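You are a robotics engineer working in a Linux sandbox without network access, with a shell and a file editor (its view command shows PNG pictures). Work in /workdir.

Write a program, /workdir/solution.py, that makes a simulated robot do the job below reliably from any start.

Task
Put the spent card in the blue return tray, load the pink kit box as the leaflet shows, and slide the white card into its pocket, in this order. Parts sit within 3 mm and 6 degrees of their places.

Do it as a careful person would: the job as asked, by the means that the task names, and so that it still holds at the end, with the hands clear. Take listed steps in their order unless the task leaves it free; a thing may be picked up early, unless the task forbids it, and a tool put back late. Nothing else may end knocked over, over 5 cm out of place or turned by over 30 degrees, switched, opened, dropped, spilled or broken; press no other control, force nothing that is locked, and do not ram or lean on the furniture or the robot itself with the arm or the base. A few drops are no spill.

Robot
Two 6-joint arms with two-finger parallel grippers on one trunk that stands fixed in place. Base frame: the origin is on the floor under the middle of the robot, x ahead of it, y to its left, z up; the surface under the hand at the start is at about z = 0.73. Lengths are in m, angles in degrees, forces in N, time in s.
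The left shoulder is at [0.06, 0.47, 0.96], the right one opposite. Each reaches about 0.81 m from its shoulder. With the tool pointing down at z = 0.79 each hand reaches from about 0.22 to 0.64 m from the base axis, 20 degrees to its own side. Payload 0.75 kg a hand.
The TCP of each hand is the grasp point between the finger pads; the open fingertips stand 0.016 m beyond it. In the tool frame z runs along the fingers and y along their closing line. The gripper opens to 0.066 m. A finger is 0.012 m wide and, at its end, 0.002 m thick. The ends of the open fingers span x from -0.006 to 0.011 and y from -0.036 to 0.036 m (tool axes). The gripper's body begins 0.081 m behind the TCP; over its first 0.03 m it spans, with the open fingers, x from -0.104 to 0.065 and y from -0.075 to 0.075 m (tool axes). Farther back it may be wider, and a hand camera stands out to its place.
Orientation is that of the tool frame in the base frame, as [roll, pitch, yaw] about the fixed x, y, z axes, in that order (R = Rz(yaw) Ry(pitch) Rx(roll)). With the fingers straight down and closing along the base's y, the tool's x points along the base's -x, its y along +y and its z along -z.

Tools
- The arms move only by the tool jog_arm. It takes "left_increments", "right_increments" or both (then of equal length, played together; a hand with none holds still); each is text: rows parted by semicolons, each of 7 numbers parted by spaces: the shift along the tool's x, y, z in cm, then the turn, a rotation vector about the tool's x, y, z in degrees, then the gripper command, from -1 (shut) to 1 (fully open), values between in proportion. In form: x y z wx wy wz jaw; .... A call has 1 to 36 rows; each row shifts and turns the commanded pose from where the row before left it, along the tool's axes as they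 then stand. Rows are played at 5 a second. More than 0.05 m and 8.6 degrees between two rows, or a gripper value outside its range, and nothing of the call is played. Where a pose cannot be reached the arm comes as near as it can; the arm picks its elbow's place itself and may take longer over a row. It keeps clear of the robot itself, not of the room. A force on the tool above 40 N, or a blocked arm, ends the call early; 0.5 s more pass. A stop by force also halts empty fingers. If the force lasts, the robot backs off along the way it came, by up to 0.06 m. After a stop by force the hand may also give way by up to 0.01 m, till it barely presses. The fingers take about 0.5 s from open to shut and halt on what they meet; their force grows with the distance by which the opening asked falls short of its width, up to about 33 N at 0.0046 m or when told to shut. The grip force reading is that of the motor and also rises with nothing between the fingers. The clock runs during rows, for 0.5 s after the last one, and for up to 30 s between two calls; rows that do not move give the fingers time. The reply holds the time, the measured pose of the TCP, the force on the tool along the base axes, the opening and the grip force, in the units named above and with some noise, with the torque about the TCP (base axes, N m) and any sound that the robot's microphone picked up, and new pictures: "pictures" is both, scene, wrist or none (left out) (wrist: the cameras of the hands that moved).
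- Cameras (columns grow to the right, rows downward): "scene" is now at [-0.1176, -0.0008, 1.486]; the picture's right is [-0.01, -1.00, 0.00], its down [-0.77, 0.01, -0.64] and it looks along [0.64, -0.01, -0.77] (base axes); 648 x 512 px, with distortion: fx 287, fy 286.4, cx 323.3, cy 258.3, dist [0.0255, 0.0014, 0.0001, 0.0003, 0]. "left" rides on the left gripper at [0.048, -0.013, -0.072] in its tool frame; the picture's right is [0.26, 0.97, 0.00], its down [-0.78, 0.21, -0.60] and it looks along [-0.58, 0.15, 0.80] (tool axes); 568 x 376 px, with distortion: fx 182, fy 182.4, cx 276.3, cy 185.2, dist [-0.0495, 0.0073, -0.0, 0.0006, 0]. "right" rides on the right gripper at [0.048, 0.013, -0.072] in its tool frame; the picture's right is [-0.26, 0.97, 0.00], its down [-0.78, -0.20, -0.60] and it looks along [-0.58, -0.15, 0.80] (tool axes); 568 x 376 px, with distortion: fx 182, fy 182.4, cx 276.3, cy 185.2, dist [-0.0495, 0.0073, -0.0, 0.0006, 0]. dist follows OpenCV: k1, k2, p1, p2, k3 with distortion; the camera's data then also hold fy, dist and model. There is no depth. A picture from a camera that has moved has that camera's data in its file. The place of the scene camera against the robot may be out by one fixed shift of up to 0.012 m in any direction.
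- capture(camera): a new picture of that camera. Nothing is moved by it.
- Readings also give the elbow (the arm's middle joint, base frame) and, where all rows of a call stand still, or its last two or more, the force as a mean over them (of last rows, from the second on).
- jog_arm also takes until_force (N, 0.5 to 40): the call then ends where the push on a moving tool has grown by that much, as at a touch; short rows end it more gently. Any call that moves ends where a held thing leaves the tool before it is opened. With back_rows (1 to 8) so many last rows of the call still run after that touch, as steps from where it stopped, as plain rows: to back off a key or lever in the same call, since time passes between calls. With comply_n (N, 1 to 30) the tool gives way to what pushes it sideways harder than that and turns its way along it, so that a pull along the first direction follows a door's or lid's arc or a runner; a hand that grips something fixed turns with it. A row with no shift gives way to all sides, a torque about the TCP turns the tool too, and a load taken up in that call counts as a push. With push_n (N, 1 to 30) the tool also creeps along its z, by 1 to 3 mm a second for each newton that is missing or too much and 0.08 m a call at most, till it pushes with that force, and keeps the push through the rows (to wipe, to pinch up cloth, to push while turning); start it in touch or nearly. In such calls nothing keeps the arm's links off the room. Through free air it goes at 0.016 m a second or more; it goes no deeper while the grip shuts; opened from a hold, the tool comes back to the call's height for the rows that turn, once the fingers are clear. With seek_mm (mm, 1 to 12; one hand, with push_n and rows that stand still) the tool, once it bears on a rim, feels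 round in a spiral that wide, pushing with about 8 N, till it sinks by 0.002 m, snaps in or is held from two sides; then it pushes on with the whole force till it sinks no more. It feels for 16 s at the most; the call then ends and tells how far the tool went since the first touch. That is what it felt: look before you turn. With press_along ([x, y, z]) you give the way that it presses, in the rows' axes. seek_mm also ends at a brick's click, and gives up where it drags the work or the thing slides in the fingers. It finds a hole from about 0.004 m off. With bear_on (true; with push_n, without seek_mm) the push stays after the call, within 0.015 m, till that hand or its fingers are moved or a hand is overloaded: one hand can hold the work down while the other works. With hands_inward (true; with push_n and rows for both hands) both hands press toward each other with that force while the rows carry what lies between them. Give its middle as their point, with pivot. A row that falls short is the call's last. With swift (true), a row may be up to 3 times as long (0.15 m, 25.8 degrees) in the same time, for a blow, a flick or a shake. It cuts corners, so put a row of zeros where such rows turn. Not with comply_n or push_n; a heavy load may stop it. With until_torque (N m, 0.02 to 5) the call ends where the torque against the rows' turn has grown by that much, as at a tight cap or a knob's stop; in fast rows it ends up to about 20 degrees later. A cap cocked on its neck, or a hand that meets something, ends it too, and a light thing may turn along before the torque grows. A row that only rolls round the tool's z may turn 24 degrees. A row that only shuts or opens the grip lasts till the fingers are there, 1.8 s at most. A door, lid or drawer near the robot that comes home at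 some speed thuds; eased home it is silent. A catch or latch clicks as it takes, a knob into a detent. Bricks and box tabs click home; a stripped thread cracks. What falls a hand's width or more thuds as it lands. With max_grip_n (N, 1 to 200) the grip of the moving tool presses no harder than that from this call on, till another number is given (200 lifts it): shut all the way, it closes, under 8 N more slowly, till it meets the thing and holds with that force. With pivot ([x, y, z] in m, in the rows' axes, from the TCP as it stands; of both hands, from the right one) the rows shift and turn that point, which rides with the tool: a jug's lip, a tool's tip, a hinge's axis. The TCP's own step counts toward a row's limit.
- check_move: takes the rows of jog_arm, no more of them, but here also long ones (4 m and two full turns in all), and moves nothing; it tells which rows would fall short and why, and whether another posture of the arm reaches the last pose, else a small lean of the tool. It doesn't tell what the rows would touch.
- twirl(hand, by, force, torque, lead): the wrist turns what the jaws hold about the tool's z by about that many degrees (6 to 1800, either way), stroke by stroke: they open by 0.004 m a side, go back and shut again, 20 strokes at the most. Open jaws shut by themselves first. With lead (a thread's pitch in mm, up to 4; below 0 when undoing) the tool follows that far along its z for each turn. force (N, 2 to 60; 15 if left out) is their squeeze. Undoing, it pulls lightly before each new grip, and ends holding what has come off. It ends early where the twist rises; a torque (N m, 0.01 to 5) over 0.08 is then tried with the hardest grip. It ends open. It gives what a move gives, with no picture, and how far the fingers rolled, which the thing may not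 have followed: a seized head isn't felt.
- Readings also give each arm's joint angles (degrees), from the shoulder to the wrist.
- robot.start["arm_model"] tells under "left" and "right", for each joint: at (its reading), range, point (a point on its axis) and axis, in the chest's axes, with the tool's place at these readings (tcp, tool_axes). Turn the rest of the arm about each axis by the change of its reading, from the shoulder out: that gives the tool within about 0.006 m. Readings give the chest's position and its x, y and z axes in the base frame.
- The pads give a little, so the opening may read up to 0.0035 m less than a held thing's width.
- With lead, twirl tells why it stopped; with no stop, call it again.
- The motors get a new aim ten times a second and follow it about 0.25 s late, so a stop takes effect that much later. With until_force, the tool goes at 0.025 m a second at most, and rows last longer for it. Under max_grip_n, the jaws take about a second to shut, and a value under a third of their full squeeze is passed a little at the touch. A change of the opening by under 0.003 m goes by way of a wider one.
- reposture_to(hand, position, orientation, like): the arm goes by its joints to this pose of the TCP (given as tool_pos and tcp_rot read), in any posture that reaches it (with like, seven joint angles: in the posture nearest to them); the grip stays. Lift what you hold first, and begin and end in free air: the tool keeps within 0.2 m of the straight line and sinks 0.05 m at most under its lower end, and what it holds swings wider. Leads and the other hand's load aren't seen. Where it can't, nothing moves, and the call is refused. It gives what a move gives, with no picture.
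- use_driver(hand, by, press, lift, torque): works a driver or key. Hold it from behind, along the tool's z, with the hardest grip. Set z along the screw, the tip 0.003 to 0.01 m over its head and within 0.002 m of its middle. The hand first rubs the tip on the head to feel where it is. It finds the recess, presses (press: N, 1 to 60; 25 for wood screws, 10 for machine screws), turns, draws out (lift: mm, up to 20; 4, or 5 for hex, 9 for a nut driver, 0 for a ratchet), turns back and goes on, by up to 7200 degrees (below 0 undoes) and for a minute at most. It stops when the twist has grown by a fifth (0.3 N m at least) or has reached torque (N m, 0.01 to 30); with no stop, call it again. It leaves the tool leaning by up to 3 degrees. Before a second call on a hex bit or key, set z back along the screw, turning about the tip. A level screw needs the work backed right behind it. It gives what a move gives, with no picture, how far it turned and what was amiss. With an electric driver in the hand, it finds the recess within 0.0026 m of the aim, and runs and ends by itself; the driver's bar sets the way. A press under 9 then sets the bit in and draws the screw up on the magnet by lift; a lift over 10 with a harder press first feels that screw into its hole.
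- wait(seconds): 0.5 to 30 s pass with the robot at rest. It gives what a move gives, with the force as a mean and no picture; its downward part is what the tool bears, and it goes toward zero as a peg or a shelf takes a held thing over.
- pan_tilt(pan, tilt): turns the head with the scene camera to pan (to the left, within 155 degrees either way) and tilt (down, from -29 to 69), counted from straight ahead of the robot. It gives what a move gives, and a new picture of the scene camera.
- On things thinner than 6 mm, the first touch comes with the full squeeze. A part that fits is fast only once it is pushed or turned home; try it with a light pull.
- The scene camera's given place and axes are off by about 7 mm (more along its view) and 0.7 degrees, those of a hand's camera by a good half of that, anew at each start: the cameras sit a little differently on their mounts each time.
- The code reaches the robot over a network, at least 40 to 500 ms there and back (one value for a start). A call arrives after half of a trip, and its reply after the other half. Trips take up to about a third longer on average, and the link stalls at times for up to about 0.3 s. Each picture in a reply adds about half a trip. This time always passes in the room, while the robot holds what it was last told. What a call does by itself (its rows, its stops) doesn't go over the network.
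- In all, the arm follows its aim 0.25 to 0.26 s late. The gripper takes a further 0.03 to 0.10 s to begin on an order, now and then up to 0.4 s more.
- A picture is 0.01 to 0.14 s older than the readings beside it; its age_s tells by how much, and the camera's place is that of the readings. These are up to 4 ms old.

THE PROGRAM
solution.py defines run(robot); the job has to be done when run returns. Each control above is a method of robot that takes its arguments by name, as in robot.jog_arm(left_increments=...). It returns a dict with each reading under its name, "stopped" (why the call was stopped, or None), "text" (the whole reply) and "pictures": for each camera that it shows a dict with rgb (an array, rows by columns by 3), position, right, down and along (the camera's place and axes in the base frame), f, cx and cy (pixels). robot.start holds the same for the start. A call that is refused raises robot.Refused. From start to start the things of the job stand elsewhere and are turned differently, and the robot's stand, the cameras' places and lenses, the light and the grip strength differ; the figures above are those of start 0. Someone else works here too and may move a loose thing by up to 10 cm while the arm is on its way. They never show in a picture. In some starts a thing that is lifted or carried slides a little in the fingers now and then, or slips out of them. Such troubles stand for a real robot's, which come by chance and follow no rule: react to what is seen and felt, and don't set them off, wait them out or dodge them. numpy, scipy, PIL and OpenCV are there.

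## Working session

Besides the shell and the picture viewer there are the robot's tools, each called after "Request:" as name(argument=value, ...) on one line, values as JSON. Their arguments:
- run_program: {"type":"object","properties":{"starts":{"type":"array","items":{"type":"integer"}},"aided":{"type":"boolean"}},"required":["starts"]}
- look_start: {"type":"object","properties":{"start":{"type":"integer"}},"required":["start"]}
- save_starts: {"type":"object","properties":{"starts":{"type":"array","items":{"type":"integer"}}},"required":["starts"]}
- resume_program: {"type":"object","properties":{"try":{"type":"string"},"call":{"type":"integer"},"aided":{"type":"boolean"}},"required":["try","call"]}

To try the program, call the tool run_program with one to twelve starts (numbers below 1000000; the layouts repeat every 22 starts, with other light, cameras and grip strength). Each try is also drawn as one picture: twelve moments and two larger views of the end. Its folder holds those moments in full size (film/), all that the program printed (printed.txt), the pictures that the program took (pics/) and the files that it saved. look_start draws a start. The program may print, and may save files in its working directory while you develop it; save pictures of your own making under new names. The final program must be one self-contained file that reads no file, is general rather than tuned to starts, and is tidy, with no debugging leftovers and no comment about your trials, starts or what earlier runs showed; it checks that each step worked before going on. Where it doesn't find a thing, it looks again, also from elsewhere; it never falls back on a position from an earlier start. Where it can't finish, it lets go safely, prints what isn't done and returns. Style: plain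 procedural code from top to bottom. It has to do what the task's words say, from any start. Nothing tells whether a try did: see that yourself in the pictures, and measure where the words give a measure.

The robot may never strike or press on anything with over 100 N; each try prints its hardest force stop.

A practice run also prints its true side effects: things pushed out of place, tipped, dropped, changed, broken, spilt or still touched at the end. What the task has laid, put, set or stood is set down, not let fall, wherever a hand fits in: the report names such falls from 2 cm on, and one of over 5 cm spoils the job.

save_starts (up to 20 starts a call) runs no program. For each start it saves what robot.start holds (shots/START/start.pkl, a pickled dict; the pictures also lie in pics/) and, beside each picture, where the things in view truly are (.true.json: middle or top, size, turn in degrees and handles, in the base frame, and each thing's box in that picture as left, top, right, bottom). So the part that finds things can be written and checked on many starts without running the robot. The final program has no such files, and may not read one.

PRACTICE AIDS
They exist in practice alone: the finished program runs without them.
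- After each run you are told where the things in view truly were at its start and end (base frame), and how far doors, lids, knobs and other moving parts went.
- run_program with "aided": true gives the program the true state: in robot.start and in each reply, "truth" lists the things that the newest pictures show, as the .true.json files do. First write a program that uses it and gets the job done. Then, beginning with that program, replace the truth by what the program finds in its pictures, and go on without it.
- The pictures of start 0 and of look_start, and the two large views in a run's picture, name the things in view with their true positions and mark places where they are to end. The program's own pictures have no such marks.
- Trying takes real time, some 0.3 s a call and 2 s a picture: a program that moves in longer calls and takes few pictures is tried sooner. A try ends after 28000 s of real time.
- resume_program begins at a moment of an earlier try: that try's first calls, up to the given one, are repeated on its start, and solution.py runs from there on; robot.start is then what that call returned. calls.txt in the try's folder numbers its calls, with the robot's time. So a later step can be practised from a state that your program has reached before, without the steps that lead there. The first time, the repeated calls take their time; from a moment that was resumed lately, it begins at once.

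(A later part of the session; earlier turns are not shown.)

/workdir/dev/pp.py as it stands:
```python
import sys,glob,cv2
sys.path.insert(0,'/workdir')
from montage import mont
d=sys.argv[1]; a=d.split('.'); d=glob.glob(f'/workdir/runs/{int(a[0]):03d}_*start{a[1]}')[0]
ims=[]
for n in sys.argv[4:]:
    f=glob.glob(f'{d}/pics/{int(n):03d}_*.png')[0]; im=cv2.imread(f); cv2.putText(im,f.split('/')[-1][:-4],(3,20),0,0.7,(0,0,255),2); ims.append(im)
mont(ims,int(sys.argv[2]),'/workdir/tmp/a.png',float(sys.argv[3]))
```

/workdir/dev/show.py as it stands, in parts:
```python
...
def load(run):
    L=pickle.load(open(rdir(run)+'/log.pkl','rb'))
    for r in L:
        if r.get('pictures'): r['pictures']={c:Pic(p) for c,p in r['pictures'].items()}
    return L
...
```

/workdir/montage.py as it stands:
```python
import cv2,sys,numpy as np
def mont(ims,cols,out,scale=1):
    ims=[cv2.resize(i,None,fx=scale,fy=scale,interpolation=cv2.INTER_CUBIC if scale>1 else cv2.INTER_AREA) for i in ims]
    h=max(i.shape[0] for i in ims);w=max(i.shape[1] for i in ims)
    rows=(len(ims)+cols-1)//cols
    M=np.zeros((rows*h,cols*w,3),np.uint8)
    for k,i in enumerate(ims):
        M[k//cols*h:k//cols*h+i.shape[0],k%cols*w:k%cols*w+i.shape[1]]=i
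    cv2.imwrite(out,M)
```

View /workdir/tmp/a.png

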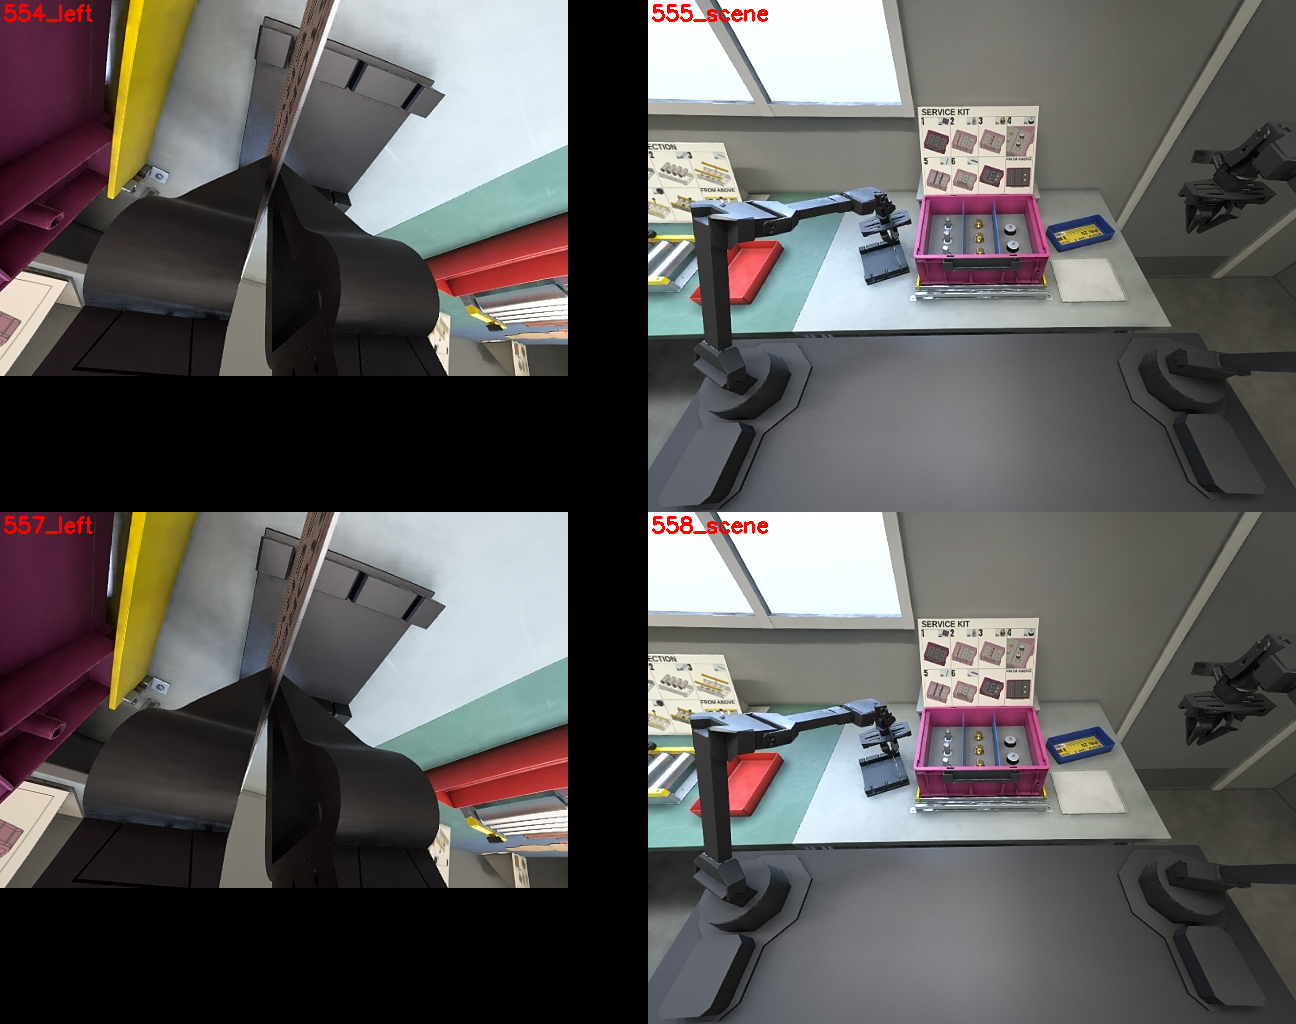

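```bash
cd /workdir; cat src/55_survey.py
```

```text
# ---------------------------------------------------------------- surveying

CLEAR, FAINT = 0.4, 0.32
IN_SLOT = spread_of((2, 0.7, 0.7), (2, 0.1, 0.2))
IN_POCKET = shift(*POCKET) @ turn("z", 90)
PARTS_SIDE = (-0.32, -0.62), (0.2, 0.22)
LEVELS = [(0.002, (-0.27, -0.572), (0.19, 0.32)), (FOAM, (-0.13, -0.17), (0.131, 0.171))]
STEADY = {"pin": (0, 97, 180), "stopper": (0, 94, 180), "bump stop": (0, 90, 135)}
LOOKOUTS = [(-0.22, -0.42, 0.02), (-0.07, -0.42, 0.02), (0.08, -0.38, 0.02), (-0.1, -0.3, 0.02), (-0.23, -0.25, 0.02),
            (-0.24, -0.05, 0.02)]
MORE_LOOKOUTS = [(-0.07, -0.09, FOAM), (0.05, -0.08, FOAM), (-0.07, 0.09, FOAM), (0.05, 0.08, FOAM), (-0.24, 0.1, 0.02),
                 (-0.22, 0.3, 0.02), (0.05, 0.27, 0.02)]


def viewpoint(hand, target, reach, swing=0, lean=0):
    """A tool pose from which the hand's camera has the point in clear view, beside the fingers."""
    blocks, screen, best = obstacles(hand), stacked(box_walls()), (NO_GOOD, None)
    for far, aside, tilt in itertools.product((0, 0.04, 0.08, 0.13), range(-75, 76, 25), range(-30, 61, 15)):
        ray = apply(mount_of(hand), (reach + far) * unit(np.array([0, -0.42, 1])))
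        pose = shift(*target) @ pointing(heading_to(hand, target) + aside, tilt) @ shift(*-ray)
        q = joints_for(hand, pose)
        if q is None:
            continue
        merit = comfort(q) - 25 * far - ((aside - swing) / 35) ** 2 - ((tilt - lean) / 25) ** 2
        if merit > best[0] and clearance(hand, q, OPEN, blocks, load_of(hand)) > 0.025:
            merit -= 10 * hidden(np.array([target]) + [0, 0, 0.01], (pose @ mount_of(hand))[:3, 3], screen)[0]
            best = max(best, (merit, pose), key=lambda b: b[0])
    return best[1]


def look_at(hand, target, reach=0.24, swing=0, lean=0):
    """A list with a view of the point, or an empty one if the hand finds no place to look from."""
    pose = viewpoint(hand, target, reach, swing, lean)
    if pose is None:
        return []
    travel(hand, pose)
    return [look(hand)]


def look_round(points, reach, swing):
    """The head's view with the arms out of the way, and views of these points by the hand on their side."""
    for hand in HANDS:
        go_home(hand)
    views = [head_view()]
    for point in points:
        go_home(OTHER[hand_for(point)])
        views += look_at(hand_for(point), point, reach, swing)
    return views


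def hand_for(point):
    return "left" if point[1] > 0 else "right"


def colour_mask(view, colour):
    red, green, blue = view["image"].transpose(2, 0, 1)
    if colour == "black":
        return (view["image"].max(2) < 0.6 * np.median(view["image"][view["free"] > 0])) & (view["free"] > 0)
    if colour == "blue":
        return (blue - red > 0.55 * (view["image"].mean(2) + 12)) & (blue > green) & (view["free"] > 0)
    return (np.minimum(red, green) - blue > 0.2 * (red + 15)) & (red > 0.95 * green) & (view["free"] > 0)


def share_of(views, colour, points):
    """How many of the points that show in the views have that colour, as a share."""
    hits = seen = 0
    for view in views:
        uv = pixels(view, points[~hidden(points, view["pose"][:3, 3], stacked(box_walls()))])[None]
        if uv.size:
            hits += look_up(colour_mask(view, colour).astype(np.float32), uv).sum()
            seen += look_up(view["free"], uv).sum()
    return hits / max(seen, 1)


def blue_patch(view, side):
    """The middle of what the head sees of blue on that side of the box."""
    rows, columns = np.nonzero(colour_mask(view, "blue"))
    points = on_level(view, np.column_stack([columns, rows]), 0.04) if len(rows) else np.zeros((0, 3))
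    points = points[(np.abs(points[:, 0]) < 0.35) & (np.abs(points[:, 1] * side - 0.47) < 0.47 - OUTER[1])]
    return np.median(points, 0) if len(points) > 20 else None


def fit_blue(views, points, near):
    """Shift and turn the points over the table till they lie on blue in all the views."""
    tries = np.array([[near[0], near[1], 0]])
    for metres, angle, blur in ((0.045, 2, 6), (0.015, 0.15, 3), (0.005, 0.05, 1.5), (0.002, 0.02, 1)):
        tries = np.vstack([tries, tries[DICE.integers(len(tries), size=4000)] + DICE.normal(size=(4000, 3)) * (metres, metres, angle)])
        flat = (points[:, 0] + 1j * points[:, 1]) * np.exp(1j * tries[:, 2:]) + tries[:, :1] + 1j * tries[:, 1:2]
        placed, merit = np.dstack([flat.real, flat.imag, np.broadcast_to(points[:, 2], flat.shape)]), 0
        for view in views:
            image = cv2.GaussianBlur((colour_mask(view, "blue") - 0.4 * view["free"]).astype(np.float32), (0, 0), blur)
            merit = merit + look_up(image, pixels(view, placed)).mean(1)
        tries = tries[np.argsort(-merit)[:25]]
    return shift(*tries[0, :2], 0) @ turn("z", tries[0, 2] / DEG)


def scan(views, kind, low, high, lie=shift(0, 0, 0.002), least=0.3):
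    """The likeliest places of a thing in this region, each with how well its edges show there."""
    step, side = 0.0025, 16
    counts = np.ceil((np.array(high) - low) / (step * side)).astype(int)
    cells = (np.array(list(itertools.product(range(side), repeat=2))) - (side - 1) / 2) * step
    moves = np.hstack([cells @ lie[:2, :3], np.zeros((len(cells), 3))])
    total, weight, screen = np.zeros(counts * side), np.full(counts * side, 0.25), screens()
    for view in views:
        score, trust = np.zeros((2, *total.shape), np.float32)
        for i, j in np.ndindex(*counts):
            pose = shift(*(low + (np.array([i, j]) + 0.5) * step * side), 0) @ lie
            ahead = apply(inverse(view["pose"]), pose[:3, 3])
            sharp = min(view["f"] / np.linalg.norm(ahead) / 700, 1)
            if ahead[2] > 0.45 * np.linalg.norm(ahead) and sharp > 0.3:
                sums, count = agreement(view, pose, model_of(kind, pose, screen), moves, 0.7 * (sharp > 0.5))
                tile = np.s_[i * side:(i + 1) * side, j * side:(j + 1) * side]
                score[tile], trust[tile] = sums.reshape(side, side) / max(count, 1), sharp * min(count / 80, 1) ** 2
        total += (0.9 * cv2.dilate(score, np.ones((3, 3))) + 0.1 * score) * trust
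        weight += trust
    merit = total / weight
    peaks = np.argwhere((merit == cv2.dilate(merit, np.ones((11, 11)))) & (merit > least))
    return [(merit[i, j], shift(*(low + (np.array([i, j]) + 0.5) * step), 0) @ lie) for i, j in peaks]


def resting_spread(thing, mm):
    """How far a thing at rest may be from where it is thought to be."""
    if thing["kind"] in ("tray", "stand"):
        return spread_of((mm, mm, 1.5), (0.2, 0.2, mm / 3))
    if thing["kind"] not in NESTS:
        return spread_of((mm, mm, 1.5), (1.5, 0.3, 0.5 + mm / 4))
    if lean_of(thing["pose"]) < 3:
        return spread_of((mm, mm, 2), 0.1)
    return spread_of(0.7 * mm, (1 + mm, 1 + mm, 0.1), shift(0, 0, size_of(thing)[2] / 2))


def locate(thing, views, spread):
    """Measure where a thing is. Tells whether it was there; a lying pin's shiny sides show but faintly."""
    found = match_any_spin(views, thing["kind"], pose_of(thing), spread, screens(thing))
    #DBG dbg('  locate', thing["kind"], fmt(found["pose"]), 'moved', untwist(inverse(pose_of(thing)) @ found["pose"]) * [1e3, 1e3, 1e3, 57, 57, 57], found["seen"], '%.2f %.2f' % (found["share"], found["clear"]), world['res'][:2], 'w %.1f' % (arms[thing['hand']]['width'] * 1e3) if thing['at'] == 'hand' else '')
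    there = found["clear"] > (FAINT if thing["kind"] == "pin" and lean_of(pose_of(thing)) > 45 else CLEAR)
    if there:
        thing["pose"] = inverse(tool_of(thing["hand"])) @ found["pose"] if thing["at"] == "hand" else found["pose"]
    return there


def in_stand(thing):
    return (thing["kind"] in ("divider", "white card") and thing["at"] == "rest" and count_of("stand") and lean_of(thing["pose"]) < 12
            and np.abs(apply(inverse(the("stand")["pose"]), thing["pose"][:3, 3])).max() < 0.06)


def locate_stand(views, mm):
    """Measure where the stand is, and with it the plates in it."""
    stand, plates = the("stand"), [thing for thing in things if in_stand(thing)]
    before = stand["pose"]
    found = locate(stand, views, resting_spread(stand, mm))
    for plate in plates:
        plate["pose"] = stand["pose"] @ inverse(before) @ plate["pose"]
    return found


def locate_at_rest(thing, views, mm):
    """A hand sees the plate that it reaches for edge on, so the stand or the box tells better where that is."""
    if in_stand(thing):
        return locate_stand(views, mm)
    return thing["pose"] is IN_POCKET or locate(thing, views, resting_spread(thing, mm))


def may_be_there(views, kind, pose):
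    """Whether a part in this pose would be clear of all that is known, and has the right colour. A bump stop's foot is black."""
    core = apply(pose, np.vstack([ring(0.007, z, ANY, 8)[:, :3] for z in (0.008, 0.017, 0.026)]))
    taken = any(np.linalg.norm(middle_of(t) - core.mean(0)) < 0.024 for t in things if t["kind"] in NESTS)
    below = [view for view in views if kind == "bump stop" and unit(apply(inverse(pose), view["pose"][:3, 3]))[2] < -0.4]
    return (not taken and distance(core.mean(0)[None], obstacles(None)) > -0.002
            and (share_of(views, "yellow", core) > 0.45) == (kind == "stopper")
            and (not below or share_of(below, "black", apply(pose, ring(0.012, 0, ANY, 12)[:, :3])) > 0.4))


def find_parts(views):
    """Add the standing parts that the views show and that are not yet known."""
    sightings = [(merit, kind, pose) for kind in NESTS if count_of(kind) < len(NESTS[kind])
                 for merit, pose in scan(views, kind, *PARTS_SIDE)]
    for merit, kind, pose in sorted(sightings, key=lambda s: -s[0]):
        if count_of(kind) == len(NESTS[kind]) or not may_be_there(views, kind, pose):
            continue
        core, spread = apply(pose, ring(0.007, 0.017, ANY, 8)[:, :3]), resting_spread(dict(kind=kind, pose=pose), 5)
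        fits = [match_any_spin([view], kind, pose, spread, screens(), 400)
                for view in views if "hand" in view and look_up(view["free"], pixels(view, core)[None]).mean() > 0.7]
        best = max(fits, key=lambda f: f["clear"] * min(f["seen"], 90), default=dict(clear=0))
        #DBG dbg('  part?', kind, '%.2f' % merit, fmt(pose), '%.2f' % best["clear"], fmt(best.get("pose", pose)))
        if best["clear"] > 0.45:
            add(kind, best["pose"])


def ground(points):
    """The height of the table, the insert or a nest's floor under these points."""
    heights = np.where((np.abs(points[..., :2]) < OUTER).all(-1), FOAM, 0.002)
    for kind, places in NESTS.items():
        for place in places:
            heights[np.linalg.norm(points[..., :2] - place, axis=-1) < NEST_RADIUS[kind] + 0.001] = NEST_FLOOR[kind]
    return heights


def strangeness(view, grid, plain):
    """How a surface looks in a view: layers for its colour and its edges being out of the ordinary, and their weight.

    Where the surface is not plain, being dark is nothing odd.
    """
    eye, ahead = view["pose"][:3, 3], apply(inverse(view["pose"]), grid)
    uv, far = project(view, ahead), np.linalg.norm(ahead, axis=2)
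    sharp = np.minimum(view["f"] / far / 700, 1) * unit(eye - grid)[..., 2]
    seen = (ahead[..., 2] > 0.45 * far) & (sharp > 0.15) & (look_up(cv2.erode(view["free"], np.ones((5, 5))), uv) > 0.99)
    known = [block(*(size_of(t) * [[-0.5, -0.5, 0], [0.5, 0.5, 1]] + [[-0.004], [0.004]]), pose_of(t)) for t in things]
    seen[seen] = ~hidden(grid[seen], eye, stacked(known + list(zip(*screens())) + [block((-0.2, -0.235, 0), (0.2, 0.235, 0.042))]))
    shade, odd = np.dstack([np.log(look_up(view["image"], uv) + 12), np.ones(seen.shape)]), 0
    for _ in range(3):
        around = cv2.GaussianBlur(shade * (seen * plain * (1 - odd) ** 2)[..., None], (0, 0), 8)
        off = shade[..., :3] - around[..., :3] / (around[..., 3:] + 1e-6)
        odd = 1 - 1 / (1 + (off.mean(2) / 0.25) ** 2 + (np.ptp(off, axis=2) / 0.125) ** 2)
    seen &= plain | (off.mean(2) > 0.2) | (np.ptp(off, axis=2) > 0.25)
    strength = np.linalg.norm(edge_field(view, 0), axis=2, keepdims=True)
    edges = look_up(cv2.GaussianBlur(np.dstack([edge_field(view, 0), strength]) * strength ** 3, (0, 0), 0.7), uv)
    return (np.dstack([odd, edges, np.ones(seen.shape)]) * (seen * sharp)[..., None]).astype(np.float32)


def odd_spots(views, near, radius):
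    """Where something unknown seems to be, the likeliest first: it differs from its surroundings and has edges all round."""
    spots, step, height = [], 0.003, 0.014
    for level, low, high in LEVELS:
        x, y = np.meshgrid(*[np.arange(a, b, step) for a, b in zip(low, high)])
        grid, sums = np.dstack([x, y, np.full(x.shape, level)]), 0
        plain = cv2.erode(((ground(grid) == level) & (np.abs(np.abs(y) - SLOTS[0]) > 0.002)).astype(np.uint8), np.ones((3, 3))) > 0
        for view in views:
            eye, layers = view["pose"][:3, 3], strangeness(view, grid, plain)
            behind = ((grid + (grid - eye) * height / (eye[2] - level - height))[..., :2] - low) / step
            close, wide = (look_up(cv2.GaussianBlur(layers, (0, 0), blur), behind) for blur in (1.7, 3))
            sums = sums + np.dstack([close[..., 0], close[..., 4], wide[..., 3] - np.hypot(wide[..., 1], wide[..., 2]), wide[..., 4]])
        merit = cv2.GaussianBlur(np.sqrt(np.abs(sums[..., ::2] / (sums[..., 1::2] + 0.3)).prod(2)), (0, 0), 1)
        peaks = (merit == cv2.dilate(merit, np.ones((17, 17)))) & (merit > 0.12) & (np.hypot(x - near[0], y - near[1]) < radius)
        spots += zip(merit[peaks], grid[peaks] + (0, 0, height))
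    #DBG dbg('  odd', [('%.2f' % m, (p * 1e3).round().tolist()) for m, p in sorted(spots, key=lambda s: -s[0])[:4]])
    return [point for _, point in sorted(spots, key=lambda s: -s[0])]


def fit_fallen(views, kind, near):
    """The best fit of a part that stands, lies or leans anyhow near a point."""
    rims = np.vstack([ring(radius, z, ANY, 12)[:, :3] for radius, *ends in PIECES[kind] for z in np.linspace(*ends, 4)])
    centred, screen, sightings = shift(0, 0, -SIZES[kind][2] / 2), screens(), []
    moves = np.array(list(itertools.product(np.arange(-9, 10) * 0.003, np.arange(-9, 10) * 0.003, [0])))
    for lean in sorted({*range(0, 181, 15), *STEADY[kind]}):
        for heading in np.linspace(0, 360, int(26 * np.sin(lean * DEG)) + 1, endpoint=False):
            pose = shift(*near) @ turn("z", heading) @ turn("y", lean) @ turn("z", 30) @ centred
            points = apply(pose, rims) + moves[:, None]
            dropped = moves + np.outer((ground(points) - points[..., 2]).max(1), (0, 0, 1))
            sums = [agreement(view, pose, model_of(kind, pose, screen), np.pad(dropped @ pose[:3, :3], ((0, 0), (0, 3))), 1.0)
                    for view in views]
            merit = sum(s for s, _ in sums) / max(sum(n for _, n in sums), 25) ** 0.7
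            sightings.append((merit.max(), shift(*dropped[merit.argmax()]) @ pose))
    fits = [dict(clear=0, merit=0)]
    for _, pose in sorted(sightings, key=lambda s: -s[0]):
        if len(fits) <= 8 and may_be_there(views, kind, pose):
            found = match_any_spin(views, kind, pose, spread_of(2, (5, 5, 0.1), inverse(centred)), screen, 500)
            unsteady = min(abs(lean_of(found["pose"]) - lean) for lean in STEADY[kind])
            fits.append(dict(found, merit=found["clear"] * found["seen"] ** 0.3 * (1 - 0.01 * min(unsteady, 10))))
    return max(fits, key=lambda f: f["merit"])


def search_part(kind):
    """Look for a part that was moved or has fallen: first near where it was lost, then everywhere."""
    near = world.get("lost at", np.zeros(3))
    for radius, swing in ((0.16, 0), (0.8, 30), (0.8, -30)):
        points = sorted(LOOKOUTS + MORE_LOOKOUTS, key=lambda p: np.linalg.norm(p[:2] - near[:2]))
        points = [p for k, p in enumerate(points) if k < 3 or np.linalg.norm(p[:2] - near[:2]) < radius]
        world["unseen"] = 0.06
        for spot in odd_spots(look_round(sorted(points, key=hand_for), 0.24, swing), near, radius)[:3]:
            go_home(OTHER[hand_for(spot)])
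            world["unseen"] = 0.06
            close = [view for aside in (-35, 35) for view in look_at(hand_for(spot), spot, 0.17, aside)]
            world["unseen"] = 0
            fits = {each: fit_fallen(close, each, spot) for each in NESTS if close and odd_spots(close, spot, 0.03)}
            #DBG dbg('  fallen?', [(k, '%.2f %.2f' % (f["clear"], f["merit"]), fmt(f.get("pose", SAME))) for k, f in fits.items()])
            if fits and max(fits, key=lambda each: fits[each]["merit"]) == kind and fits[kind]["clear"] > FAINT:
                pose = fits[kind]["pose"]
                return add(kind, pose if lean_of(pose) > 8 else shift(*pose[:3, 3]) @ turn("z", yaw_of(pose)))
    raise DeadEnd(f"a {kind} is nowhere to be seen")


def find_tray(views, near):
    x, y, z = np.array(SIZES["tray"]) * (0.5, 0.5, 1) - 0.003
    pose = fit_blue(views, skin((-x, -y, 0.004), (x, y, z), 0.04), near)
    found = match([v for v in views if "hand" in v], "tray", pose, resting_spread(dict(kind="tray"), 6), screens())
    #DBG dbg('  tray', fmt(pose), fmt(found["pose"]), '%.2f' % found["clear"])
    if found["clear"] > 0.4:
        add("tray", found["pose"])


def find_stand(views, near):
    """Find the stand by its edges, with the blue dividers blanked, and then the plates in its slots."""
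    close = [view for view in views if "hand" in view]
    bare = [dict(view, free=view["free"] * (1 - cv2.dilate(colour_mask(view, "blue").astype(np.float32), np.ones((5, 5)))))
            for view in close]
    sightings = [s for yaw in range(-90, 90, 4) for s in scan(bare, "stand", near[:2] - 0.1, near[:2] + 0.1, turn("z", yaw), 0.15)]
    fits = [match(bare, "stand", pose, resting_spread(dict(kind="stand"), 4), screens())
            for _, pose in sorted(sightings, key=lambda s: -s[0])[:16]]
    #DBG dbg('  stand', [(fmt(f["pose"]), '%.2f' % f["clear"]) for f in sorted(fits, key=lambda f: -f["clear"])[:8:3]])
    for found in sorted(fits, key=lambda f: -f["clear"]):
        if found["clear"] > 0.5 and not count_of("stand"):
            add("stand", found["pose"])
            if not find_plates(close):
                things.pop()


def find_plates(views):
    """Add the plates that the stand holds, and tell whether there are any.

    A plate that is drawn out leaning away from the stand's middle jams, so each is taken as leaning a little toward it.
    """
    slots = [the("stand")["pose"] @ shift(0, y, 0.008) @ turn("x", 30 * y) for y in (0.05, 0, -0.05)]
    for kind in ("divider", "divider", "white card"):
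        if count_of(kind) < COUNTS[kind]:
            clear = [match(views, kind, slot, IN_SLOT, screens())["clear"] for slot in slots]
            #DBG dbg('  plate', kind, '()', np.array(clear))
            if max(clear) > 0.5:
                add(kind, slots.pop(int(np.argmax(clear))))
    return len(slots) < 3


def survey_parts():
    """Look over the table for the parts, a second time from other places if need be."""
    for swing, reach in ((0, 0.24), (40, 0.2)):
        if any(count_of(kind) < len(NESTS[kind]) for kind in NESTS):
            world["unseen"] = 0.06
            views = look_round(LOOKOUTS, reach, swing)
            world["unseen"] = 0
            find_parts(views)


def survey_blue(kind, hand, finder):
    """Find the tray or the stand: roughly by its blue from the head, then closely from the hand on its side."""
    for turned in (0, 25, -25):
        if count_of(kind):
            return
        views = look_round([], 0, 0)
        near = blue_patch(views[0], SIDE[hand])
        if near is None:
            near = np.array([0, 0.4 * SIDE[hand], 0.04])
        world["unseen"] = 0.105
        for swing in (-30, 30):
            views += look_at(hand, near, 0.28, swing + turned)
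        world["unseen"] = 0
        finder(views, near)
    if not count_of(kind):
        raise Trouble(f"the {kind} is nowhere to be seen")


def search_plate(kind):
    """Look for a plate that is not where it was thought to be."""
    if kind == "spent card":
        views = look_round([], 0, 0) + look_at("right", POCKET, 0.24, 30, 45)
        if share_of(views, "yellow", apply(IN_POCKET, skin((-0.07, 0, 0.02), (0.07, 0, 0.04)))) > 0.35:
            add(kind, IN_POCKET)
    else:
        things[:] = [t for t in things if t["kind"] != "stand" and not in_stand(t)]
        attempt(survey_blue, "stand", "left", find_stand)
    if count_of(kind) < COUNTS[kind]:
        raise DeadEnd(f"the {kind} is not where a hand can take it")
```

```bash
cd /workdir; cat src/50_grasps.py; grep -n "def attempt" -A14 src/10_base.py; ls runs/035_start186/pics | grep png | tail -60 | tr '\n' ' '
```

```text
# ---------------------------------------------------------------- choosing grasps

# Where each kind is gripped: along it, how high, its width there, and what speaks against that place.
HOLDS = {"pin": [(0, 0.027, 0.02, 0), (0, 0.034, 0.02, 2), (0, 0.042, 0.02, 8)],
         "stopper": [(0, 0.0245, 0.024, 0), (0, 0.028, 0.024, 5)],
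         "bump stop": [(0, 0.026, 0.04, 0), (0, 0.042, 0.008, 7)],
         "divider": [(-x, z, 0.003, 40 * x + cost) for x in (0, 0.03, 0.055, 0.075, 0.095, 0.11) for z, cost in ((0.066, 0), (0.08, 5))],
         "spent card": [(-x, z, 0.001, 25 * x + cost) for x in (0, 0.03, 0.06, 0.08, 0.095) for z, cost in ((0.059, 0), (0.065, 5))]}
HOLDS["white card"] = HOLDS["spent card"]
TILTS = (0, 8, 16, 24, 32, 39, 46, 53, 59, 65, 72, -16, -32)
SIDE_TILTS = (46, 53, 60, 75, 90, 105, 120, 135, 150)
SYMMETRY = {"pin": 10, "bump stop": 10, "stopper": 60, "divider": 180, "spent card": 180, "white card": 180}
LIFTS = {"pin": 0.022, "stopper": 0.022, "bump stop": 0.022, "divider": 0.05, "white card": 0.05, "spent card": 0.06}
LYING = {"pin": 96.6, "stopper": 94, "bump stop": 90}
SPINS = np.array([turn("z", spin) for spin in range(360)])
# Where the hand does not fit in, a thing that has entered its place is let go short of the bottom: how much, and at what cost.
SHORT = {"pin": {0: 0, 0.006: 3}, "stopper": {0: 0, 0.004: 4}, "bump stop": {0: 0, 0.003: 4, 0.006: 14},
         "divider": {0: 0, 0.008: 3, 0.016: 6}, "white card": {0: 0, 0.012: 3}}
NO_GOOD, DETOUR = -100, 8


def grasps_of(kind, fallen):
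    """All the ways to hold that kind, each with the thing's pose in the tool's frame. After a setback, others get a turn."""
    spare = 0.042 if fallen and kind not in NESTS else 0.018
    ways = [(shift(x, 0, z) @ pointing(0, tilt) @ shift(*-PAD), width, spare, cost + (tilt / 40) ** 2 + (tilt < 0))
            for x, z, width, cost in HOLDS[kind] for tilt in TILTS if kind in ("pin", "bump stop") or tilt >= 0]
    shallow = shift(*-PAD) @ shift(0, 0, -0.0035)
    if kind in NESTS:
        _, z, width, cost = HOLDS[kind][-1]
        ways += [(shift(0, 0, z) @ pointing(0, tilt) @ shallow, width, 0.018, cost + 6) for tilt in (50, 53, 55, 57, 60)]
    if fallen and kind in NESTS:
        (_, z, width, _), length = HOLDS[kind][0], SIZES[kind][2]
        ways += [(shift(0, 0, z - 0.003 * (tilt > 60)) @ pointing(0, s * tilt) @ shallow, width, 0.012, 2.5)
                 for tilt in SIDE_TILTS for s in (1, -1)]
        ways += [(shift(0, 0, length / 2) @ turn("x", s) @ pointing(0, 0) @ shallow, length, 0.012, 5) for s in (90, -90)]
    grasps, solid = [], stacked(blocks_of(dict(kind=kind), np.eye(4)))
    for hand, (tool, width, spare, cost) in itertools.product(HANDS, ways):
        if distance(apply(tool, np.vstack([BODY, apply(mount_of(hand), LENS)])), solid, 0.01) > 0.003:
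            back = next(b for b in np.r_[0.035:0.2:0.005] if distance(apply(tool, FINGER * [1, 0, 1] - [0, 0, b]), solid) > 0.014)
            grasps += [dict(hand=hand, kind=kind, pose=inverse(turn("z", spin) @ tool), width=width, opening=width + spare,
                            back=back, cost=cost + DICE.random() * world["setbacks"])
                       for spin in (range(0, 60, 10) if kind == "stopper" else (0,))]
    return sorted(grasps, key=lambda grasp: grasp["cost"])


def comfort(q):
    """How well the arm can steer in this posture, and how far it is from its joints' limits: zero at best."""
    a = q.T / DEG
    cramped = np.maximum([(42 - a[2]) / 8, (30 - a[2]) / 2, (30 - a[4]) / 7, (a[4] - 100) / 8, (a[1] - 61) / 3], 0)
    return -np.square(cramped).sum(0) - (a[3] / 110) ** 4 - (a[5] / 125) ** 4 - (a[3] / 150) ** 2 - (a[5] / 150) ** 2


def drawn_back(tools, way):
    """Tool poses drawn back by so much, partly along the fingers and partly upward."""
    direction = unit((tools[..., 2, :3] - [0, 0, 1]) * [1, 0, 1])
    out = tools.copy()
    out[..., :3, 3] += way * (tools[..., :3, :3] @ direction[..., None])[..., 0]
    return out


def best_tool(grasp, place, blocks, slack):
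    """The merit of the best tool pose that has the thing at the place, and that pose. The ways up and back count too.

    With slack, a pose will do that is very close to the blocks or leaves no room above.
    """
    hand = grasp["hand"]
    if place["at"] == "hand":
        others_half = block((-1, -0.5, 0), (1, 0.008, 1), shift(0, place["border"], 0) @ turn("z", 90 - 90 * SIDE[hand]))
        blocks = stacked(list(zip(*blocks)) + [others_half])
    tools = place["pose"] @ SPINS[::SYMMETRY[grasp["kind"]]] @ inverse(grasp["pose"])
    q, reached = postures(hand, np.array([tools, shift(0, 0, place["lift"] * (not slack)) @ tools, drawn_back(tools, grasp["back"])]))
    ease = np.where(reached.all(0) & (tools[:, 2, 2] < 0.1), np.minimum(comfort(q[0]), comfort(q[1])), NO_GOOD)
    best, least = (NO_GOOD / 2, None), -0.004 if slack else 0.0025
    for k in np.argsort(-ease):
        if ease[k] <= best[0]:
            break
        gap = 0.012
        for posture in q[:, k]:
            if gap > least:
                gap = clearance(hand, posture, grasp["opening"], blocks, None, 2.5, gap)
        merit = ease[k] - ((0.012 - gap) * 330) ** 2
        if gap > least and merit > best[0]:
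            best = merit, tools[k]
    return best if best[1] is not None else (NO_GOOD, None)


def place_of(thing):
    if thing["at"] == "hand":
        return dict(pose=pose_of(thing), lift=0, at="hand", giver=thing["hand"], border=thing.get("border", 0))
    over_rim = (RIM + 0.012 - thing["pose"][2, 3]) * (thing["kind"] not in NESTS and at_box(thing))
    return dict(pose=thing["pose"], lift=max(LIFTS[thing["kind"]], over_rim), at=thing["at"])


def lying(kind, heading):
    return turn("z", heading) @ turn("y", LYING[kind]) @ turn("z", 30)


def resting(kind, attitude, point):
    """The pose of a part in this attitude with its middle over the point and its lowest edge at the point's level."""
    lowest = min(z * attitude[2, 2] - radius * np.sin(lean_of(attitude) * DEG) for radius, *ends in PIECES[kind] for z in ends)
    return shift(*(point - np.r_[attitude[:2, 2] * SIZES[kind][2] / 2, lowest])) @ attitude


def meeting_pose():
    return world["base"] @ shift(0.35, 0, 1.0) @ turn("z", 90)


def spots_for(kind, fallen):
    """Where a thing may change hands or be gripped anew: the air for plates, else free places on the insert or the table.

    In the air, each hand keeps to its side of a border. Places near the table's edge count for less.
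    """
    if kind not in NESTS:
        ways = list(itertools.product((0, 0.02, 0.04), (0, 15, -15, 30, -30))) if fallen else [(0, 0)]
        return [dict(pose=meeting_pose() @ turn("y", tip), lift=0, at="hand", giver=hand, cost=40 * more + abs(tip) / 15,
                     border=meeting_pose()[1, 3] - SIDE[hand] * more) for hand in HANDS for more, tip in ways]
    points = [(x, y, 0.003) for x in (-0.065, -0.125) for y in (-0.33, -0.4)] + [(-0.23, y, 0) for y in (-0.35, -0.43, -0.51)]
    points += [(-0.228, y, 0) for y in (0, 0.06, -0.06, 0.12, -0.12, 0.18, -0.18, -0.26, 0.28)]
    points += [(x, y, FOAM) for x in (-0.035, 0.035, -0.07, 0) for y in SLOTS]
    taken = [middle_of(t)[:2] for t in things if t["at"] == "rest"]
    points = [np.array(p) for p in points if all(np.linalg.norm(p[:2] - other) > 0.06 for other in taken)]
    poses = [shift(*p) for p in points]
    if fallen:
        poses += [resting(kind, lying(kind, heading), p) for p in points[:1] + [p for p in points if abs(p[1]) < 0.07][:2]
                  for heading in range(0, 360, 60)]
    return [dict(pose=pose, lift=0.025, at="rest", cost=4 * (pose[0, 3] < -0.18)) for pose in poses]


def ends_at(goal, held):
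    """The poses in which a thing may be let go at the goal. At the end of its reach, a hand may lean it its way."""
    if goal["kind"] == "spent card":
        return [dict(goal, pose=goal["pose"] @ turn("x", lean), lean=lean, cost=0.6 * lean) for lean in (0, 5, 10)]
    ends = [dict(goal, pose=shift(0, 0, short) @ goal["pose"], lift=goal["lift"] - short, short=short, cost=cost)
            for short, cost in SHORT[goal["kind"]].items()]
    hands, leans = ([held["hand"]], (2, 4, 7)) if held else (HANDS, (4,))
    for end, hand, lean in itertools.product(ends * (goal["kind"] in NESTS), hands, leans):
        heading = turn("z", heading_to(hand, goal["pose"][:3, 3]))
        ends.append(dict(end, pose=end["pose"] @ heading @ turn("y", -lean) @ heading.T, giver=hand, cost=end["cost"] + lean))
    return ends


def plan(choice, goal, fallen, slack=False):
    """The first leg of the best way to the goal for one of these things, or None.

    It gives the thing, the grasp, the tool's pose and where the leg ends. For a thing that is best carried on
    as it is held, the grasp is the thing itself and the pose is that at the leg's end.
    """
    kind, held = goal["kind"], choice[0] if choice[0]["at"] == "hand" else None
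    goals = ends_at(goal, held)
    # Where the hand does not fit over a plate, the closing fingers may lean it over in its slot.
    leans = (0, 13, -13) if fallen and kind not in NESTS and not held else (0,)
    places = [dict(place_of(thing), pose=pose_of(thing) @ turn("x", lean)) for lean in leans for thing in choice]
    choice, places = choice * len(leans), places + goals + spots_for(kind, fallen)
    blocks = [obstacles(None, [thing]) for thing in choice] + [obstacles(None, [held])] * len(places)
    grasps, memo = grasps_of(kind, fallen), {}
    offered = held and np.linalg.norm(pose_of(held)[:3, 3] - meeting_pose()[:3, 3]) < 0.04

    def tool_at(g, p):
        if (g, p) not in memo:
            memo[g, p] = best_tool(grasps[g], places[p], blocks[p], slack)
        return memo[g, p]

    def leg(a, b, least):
        best = least, None, None
        if held and a == 0 and places[b].get("giver", held["hand"]) == held["hand"]:
            merit, tool = best_tool(held, places[b], blocks[b], True)
            if merit > least:
                best = merit, held, tool
        for g, grasp in enumerate(grasps if a or offered or not held else []):
            if -grasp["cost"] <= best[0]:
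                break
            if (places[a].get("giver") != grasp["hand"] and places[b].get("giver", grasp["hand"]) == grasp["hand"]
                    and tool_at(g, b)[0] - grasp["cost"] > best[0]):
                merit = tool_at(g, a)[0] + tool_at(g, b)[0] - grasp["cost"]
                if merit > best[0]:
                    best = merit, grasp, tool_at(g, a)[1]
        return best

    worth, waiting = np.full(len(places), NO_GOOD * 0.9), list(range(len(choice), len(places)))
    worth[len(choice):][:len(goals)], best = [DETOUR - end["cost"] for end in goals], (NO_GOOD * 0.9, None)
    while waiting:
        b = max(waiting, key=lambda p: worth[p])
        waiting.remove(b)
        for a in range(len(choice)):
            merit, grasp, tool = leg(a, b, best[0] + 0.3 - worth[b] + DETOUR)
            if grasp is not None:
                best = worth[b] - DETOUR + merit, (choice[a], grasp, tool, places[b])
        for a in (p for p in waiting if places[p]["at"] != "goal"):
            onward = worth[b] - DETOUR - places[a]["cost"]
            merit, grasp, _ = leg(a, b, max(worth[a], best[0] + DETOUR + 1) - onward)
            if grasp is not None:
                worth[a] = onward + merit
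                #DBG places[a]['next'] = grasp, places[b]
    #DBG world['merit'] = best[0]
    return best[1]


54:def attempt(step, *arguments):
55-    """Do a step and tell whether it worked; if not, say why."""
56-    try:
57-        step(*arguments)
58-    except (Trouble, world["robot"].Refused) as trouble:
59-        print(f"Setback: {trouble}.")
60-        world["troubles"].append(str(trouble))
61-        return False
62-    return True
63-
64-
65-# ---------------------------------------------------------------- poses and kinematics
66-
67-def turn(axis, degrees):
68-    i, j = {"x": (1, 2), "y": (2, 0), "z": (0, 1)}[axis]
393_left.png 395_left.png 397_left.png 400_right.png 402_right.png 405_right.png 407_right.png 409_right.png 411_right.png 413_right.png 415_right.png 418_left.png 420_left.png 423_left.png 425_left.png 427_scene.png 429_left.png 431_left.png 433_left.png 435_left.png 437_left.png 439_left.png 441_left.png 443_left.png 445_left.png 448_scene.png 450_left.png 452_left.png 454_left.png 456_left.png 458_left.png 461_right.png 463_right.png 465_right.png 467_right.png 469_right.png 471_right.png 474_right.png 476_right.png 479_left.png 481_left.png 483_left.png 490_left.png 497_scene.png 499_left.png 501_left.png 507_scene.png 509_left.png 511_left.png 513_left.png 515_left.png 517_left.png 519_left.png 521_left.png 525_scene.png 527_left.png 529_left.png 531_left.png 533_left.png 535_left.png 
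```

```bash
cd /workdir; python3 dev/pp.py 35.186 3 0.8 481 483 490 497 499 501 507 509 525; awk '{print substr($0,1,110)}' runs/035_start186/calls.txt | awk 'NR>=415' | head -80
```

```text
415 1124.7 s jog_arm
416 1124.8 s capture
417 1130.6 s jog_arm
418 1130.8 s capture
419 1133.7 s jog_arm
420 1133.8 s capture
421 1136.4 s jog_arm
422 1136.5 s capture
423 1140.5 s jog_arm
424 1140.6 s capture
425 1146.4 s jog_arm
426 1146.5 s capture
427 1151.8 s jog_arm
428 1156.6 s jog_arm
429 1156.8 s capture
430 1161.5 s jog_arm
431 1161.7 s capture
432 1175.2 s jog_arm
433 1175.3 s capture
434 1195.9 s jog_arm
435 1214.0 s reposture_to
436 1216.3 s jog_arm
437 1234.8 s reposture_to
438 1239.0 s jog_arm
439 1239.2 s capture
440 1240.9 s jog_arm
441 1244.3 s jog_arm
442 1248.2 s jog_arm
443 1250.2 s jog_arm
444 1252.1 s jog_arm
445 1256.5 s jog_arm
446 1256.7 s capture
447 1262.8 s jog_arm
448 1263.0 s capture
449 1267.3 s jog_arm
450 1267.5 s capture
451 1270.0 s jog_arm
452 1270.9 s reposture_to
453 1272.8 s jog_arm
454 1273.7 s reposture_to
455 1278.1 s jog_arm
456 1278.2 s capture
457 1284.4 s jog_arm
458 1284.5 s capture
459 1289.3 s jog_arm
460 1289.4 s capture
461 1293.6 s jog_arm
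462 1293.7 s capture
463 1300.8 s jog_arm
464 1300.9 s capture
465 1303.9 s jog_arm
466 1304.0 s capture
467 1317.4 s jog_arm
468 1317.5 s capture
469 1321.5 s jog_arm
470 1321.7 s capture
471 1328.4 s jog_arm
472 1329.5 s reposture_to
473 1335.3 s jog_arm
474 1335.5 s capture
475 1341.6 s jog_arm
476 1341.8 s capture
477 1346.8 s jog_arm
478 1346.9 s capture
479 1350.9 s jog_arm
480 1351.0 s capture
481 1356.3 s jog_arm
482 1356.5 s capture
483 1361.5 s jog_arm
484 1361.6 s capture
485 1368.6 s jog_arm
486 1369.5 s reposture_to
487 1373.3 s jog_arm
```

View /workdir/tmp/a.png

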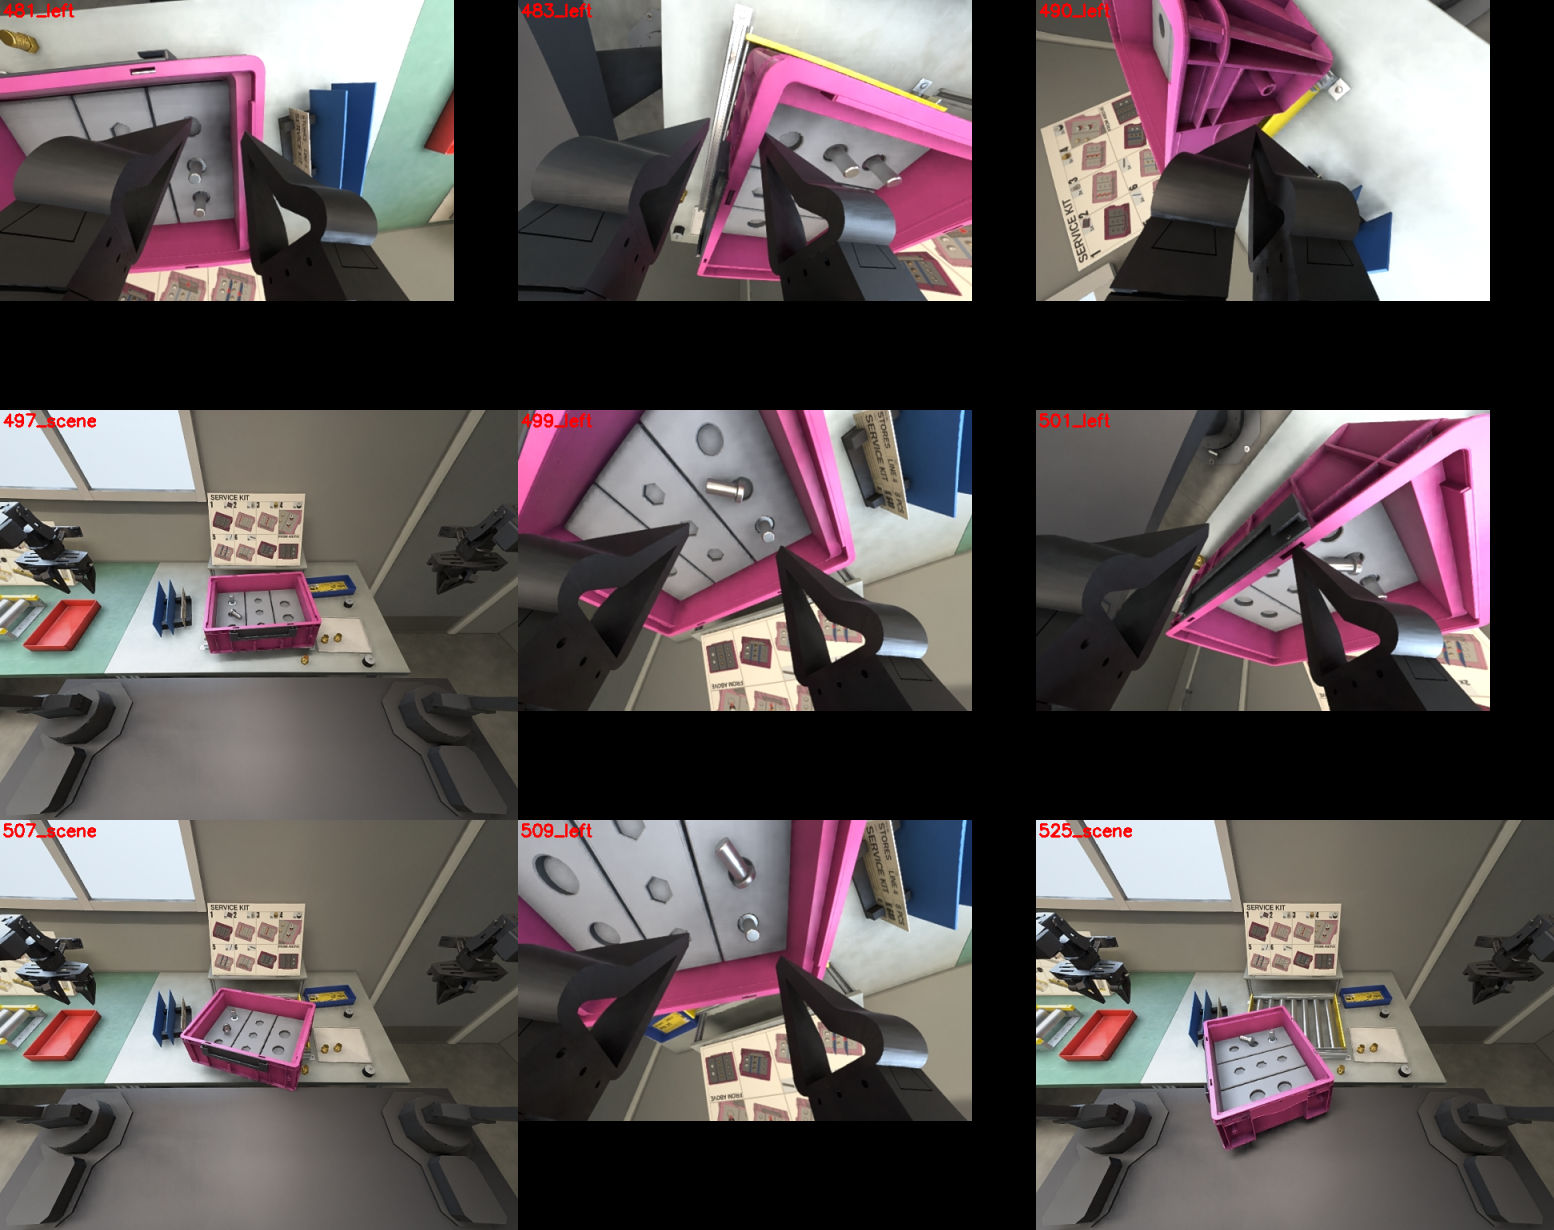

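```bash
cd /workdir; python3 dev/pp.py 35.186 4 0.7 409 411 413 415 418 420 423 425 448 471 474 476 479 481 483 458; ls runs/035_start186; python3 - <<'E'
import json,glob
for n in (409,411,413,415,418,420,423,425,474,476,479,481,483,490):
    f=glob.glob(f'runs/035_start186/pics/{n}_*.json')[0]; d=json.load(open(f)); print(n, {k:d[k] for k in d if k in('position','along','t')})
E
```

```text
calls.txt
film
film.png
pics
printed.txt
solution.py
409 {'position': [0.3653, -0.3337, 0.9815], 'along': [0.5195, 0.3828, -0.764]}
411 {'position': [0.2402, -0.437, 0.9788], 'along': [0.5962, 0.2358, -0.7674]}
413 {'position': [0.3888, -0.4374, 0.9812], 'along': [0.6108, 0.2025, -0.7654]}
415 {'position': [0.5412, -0.4022, 0.9852], 'along': [0.594, 0.2405, -0.7677]}
418 {'position': [0.379, 0.2004, 1.0492], 'along': [0.1427, -0.6022, -0.7855]}
420 {'position': [0.3948, 0.1409, 1.0505], 'along': [0.4121, 0.0137, -0.911]}
423 {'position': [0.3727, 0.1081, 0.9934], 'along': [-0.0305, 0.3923, -0.9193]}
425 {'position': [0.3761, 0.1038, 0.981], 'along': [-0.0242, 0.391, -0.9201]}
474 {'position': [0.5414, -0.402, 0.9857], 'along': [0.5986, 0.2397, -0.7643]}
476 {'position': [0.2402, -0.4372, 0.9793], 'along': [0.5955, 0.2394, -0.7669]}
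479 {'position': [0.3792, 0.2001, 1.0473], 'along': [0.14, -0.6083, -0.7813]}
481 {'position': [0.3954, 0.1416, 1.0519], 'along': [0.4119, 0.0114, -0.9111]}
483 {'position': [0.3506, 0.1866, 0.9857], 'along': [0.1737, -0.5972, -0.7831]}
490 {'position': [0.3148, 0.2744, 0.9719], 'along': [0.7217, -0.1846, -0.6672]}
```

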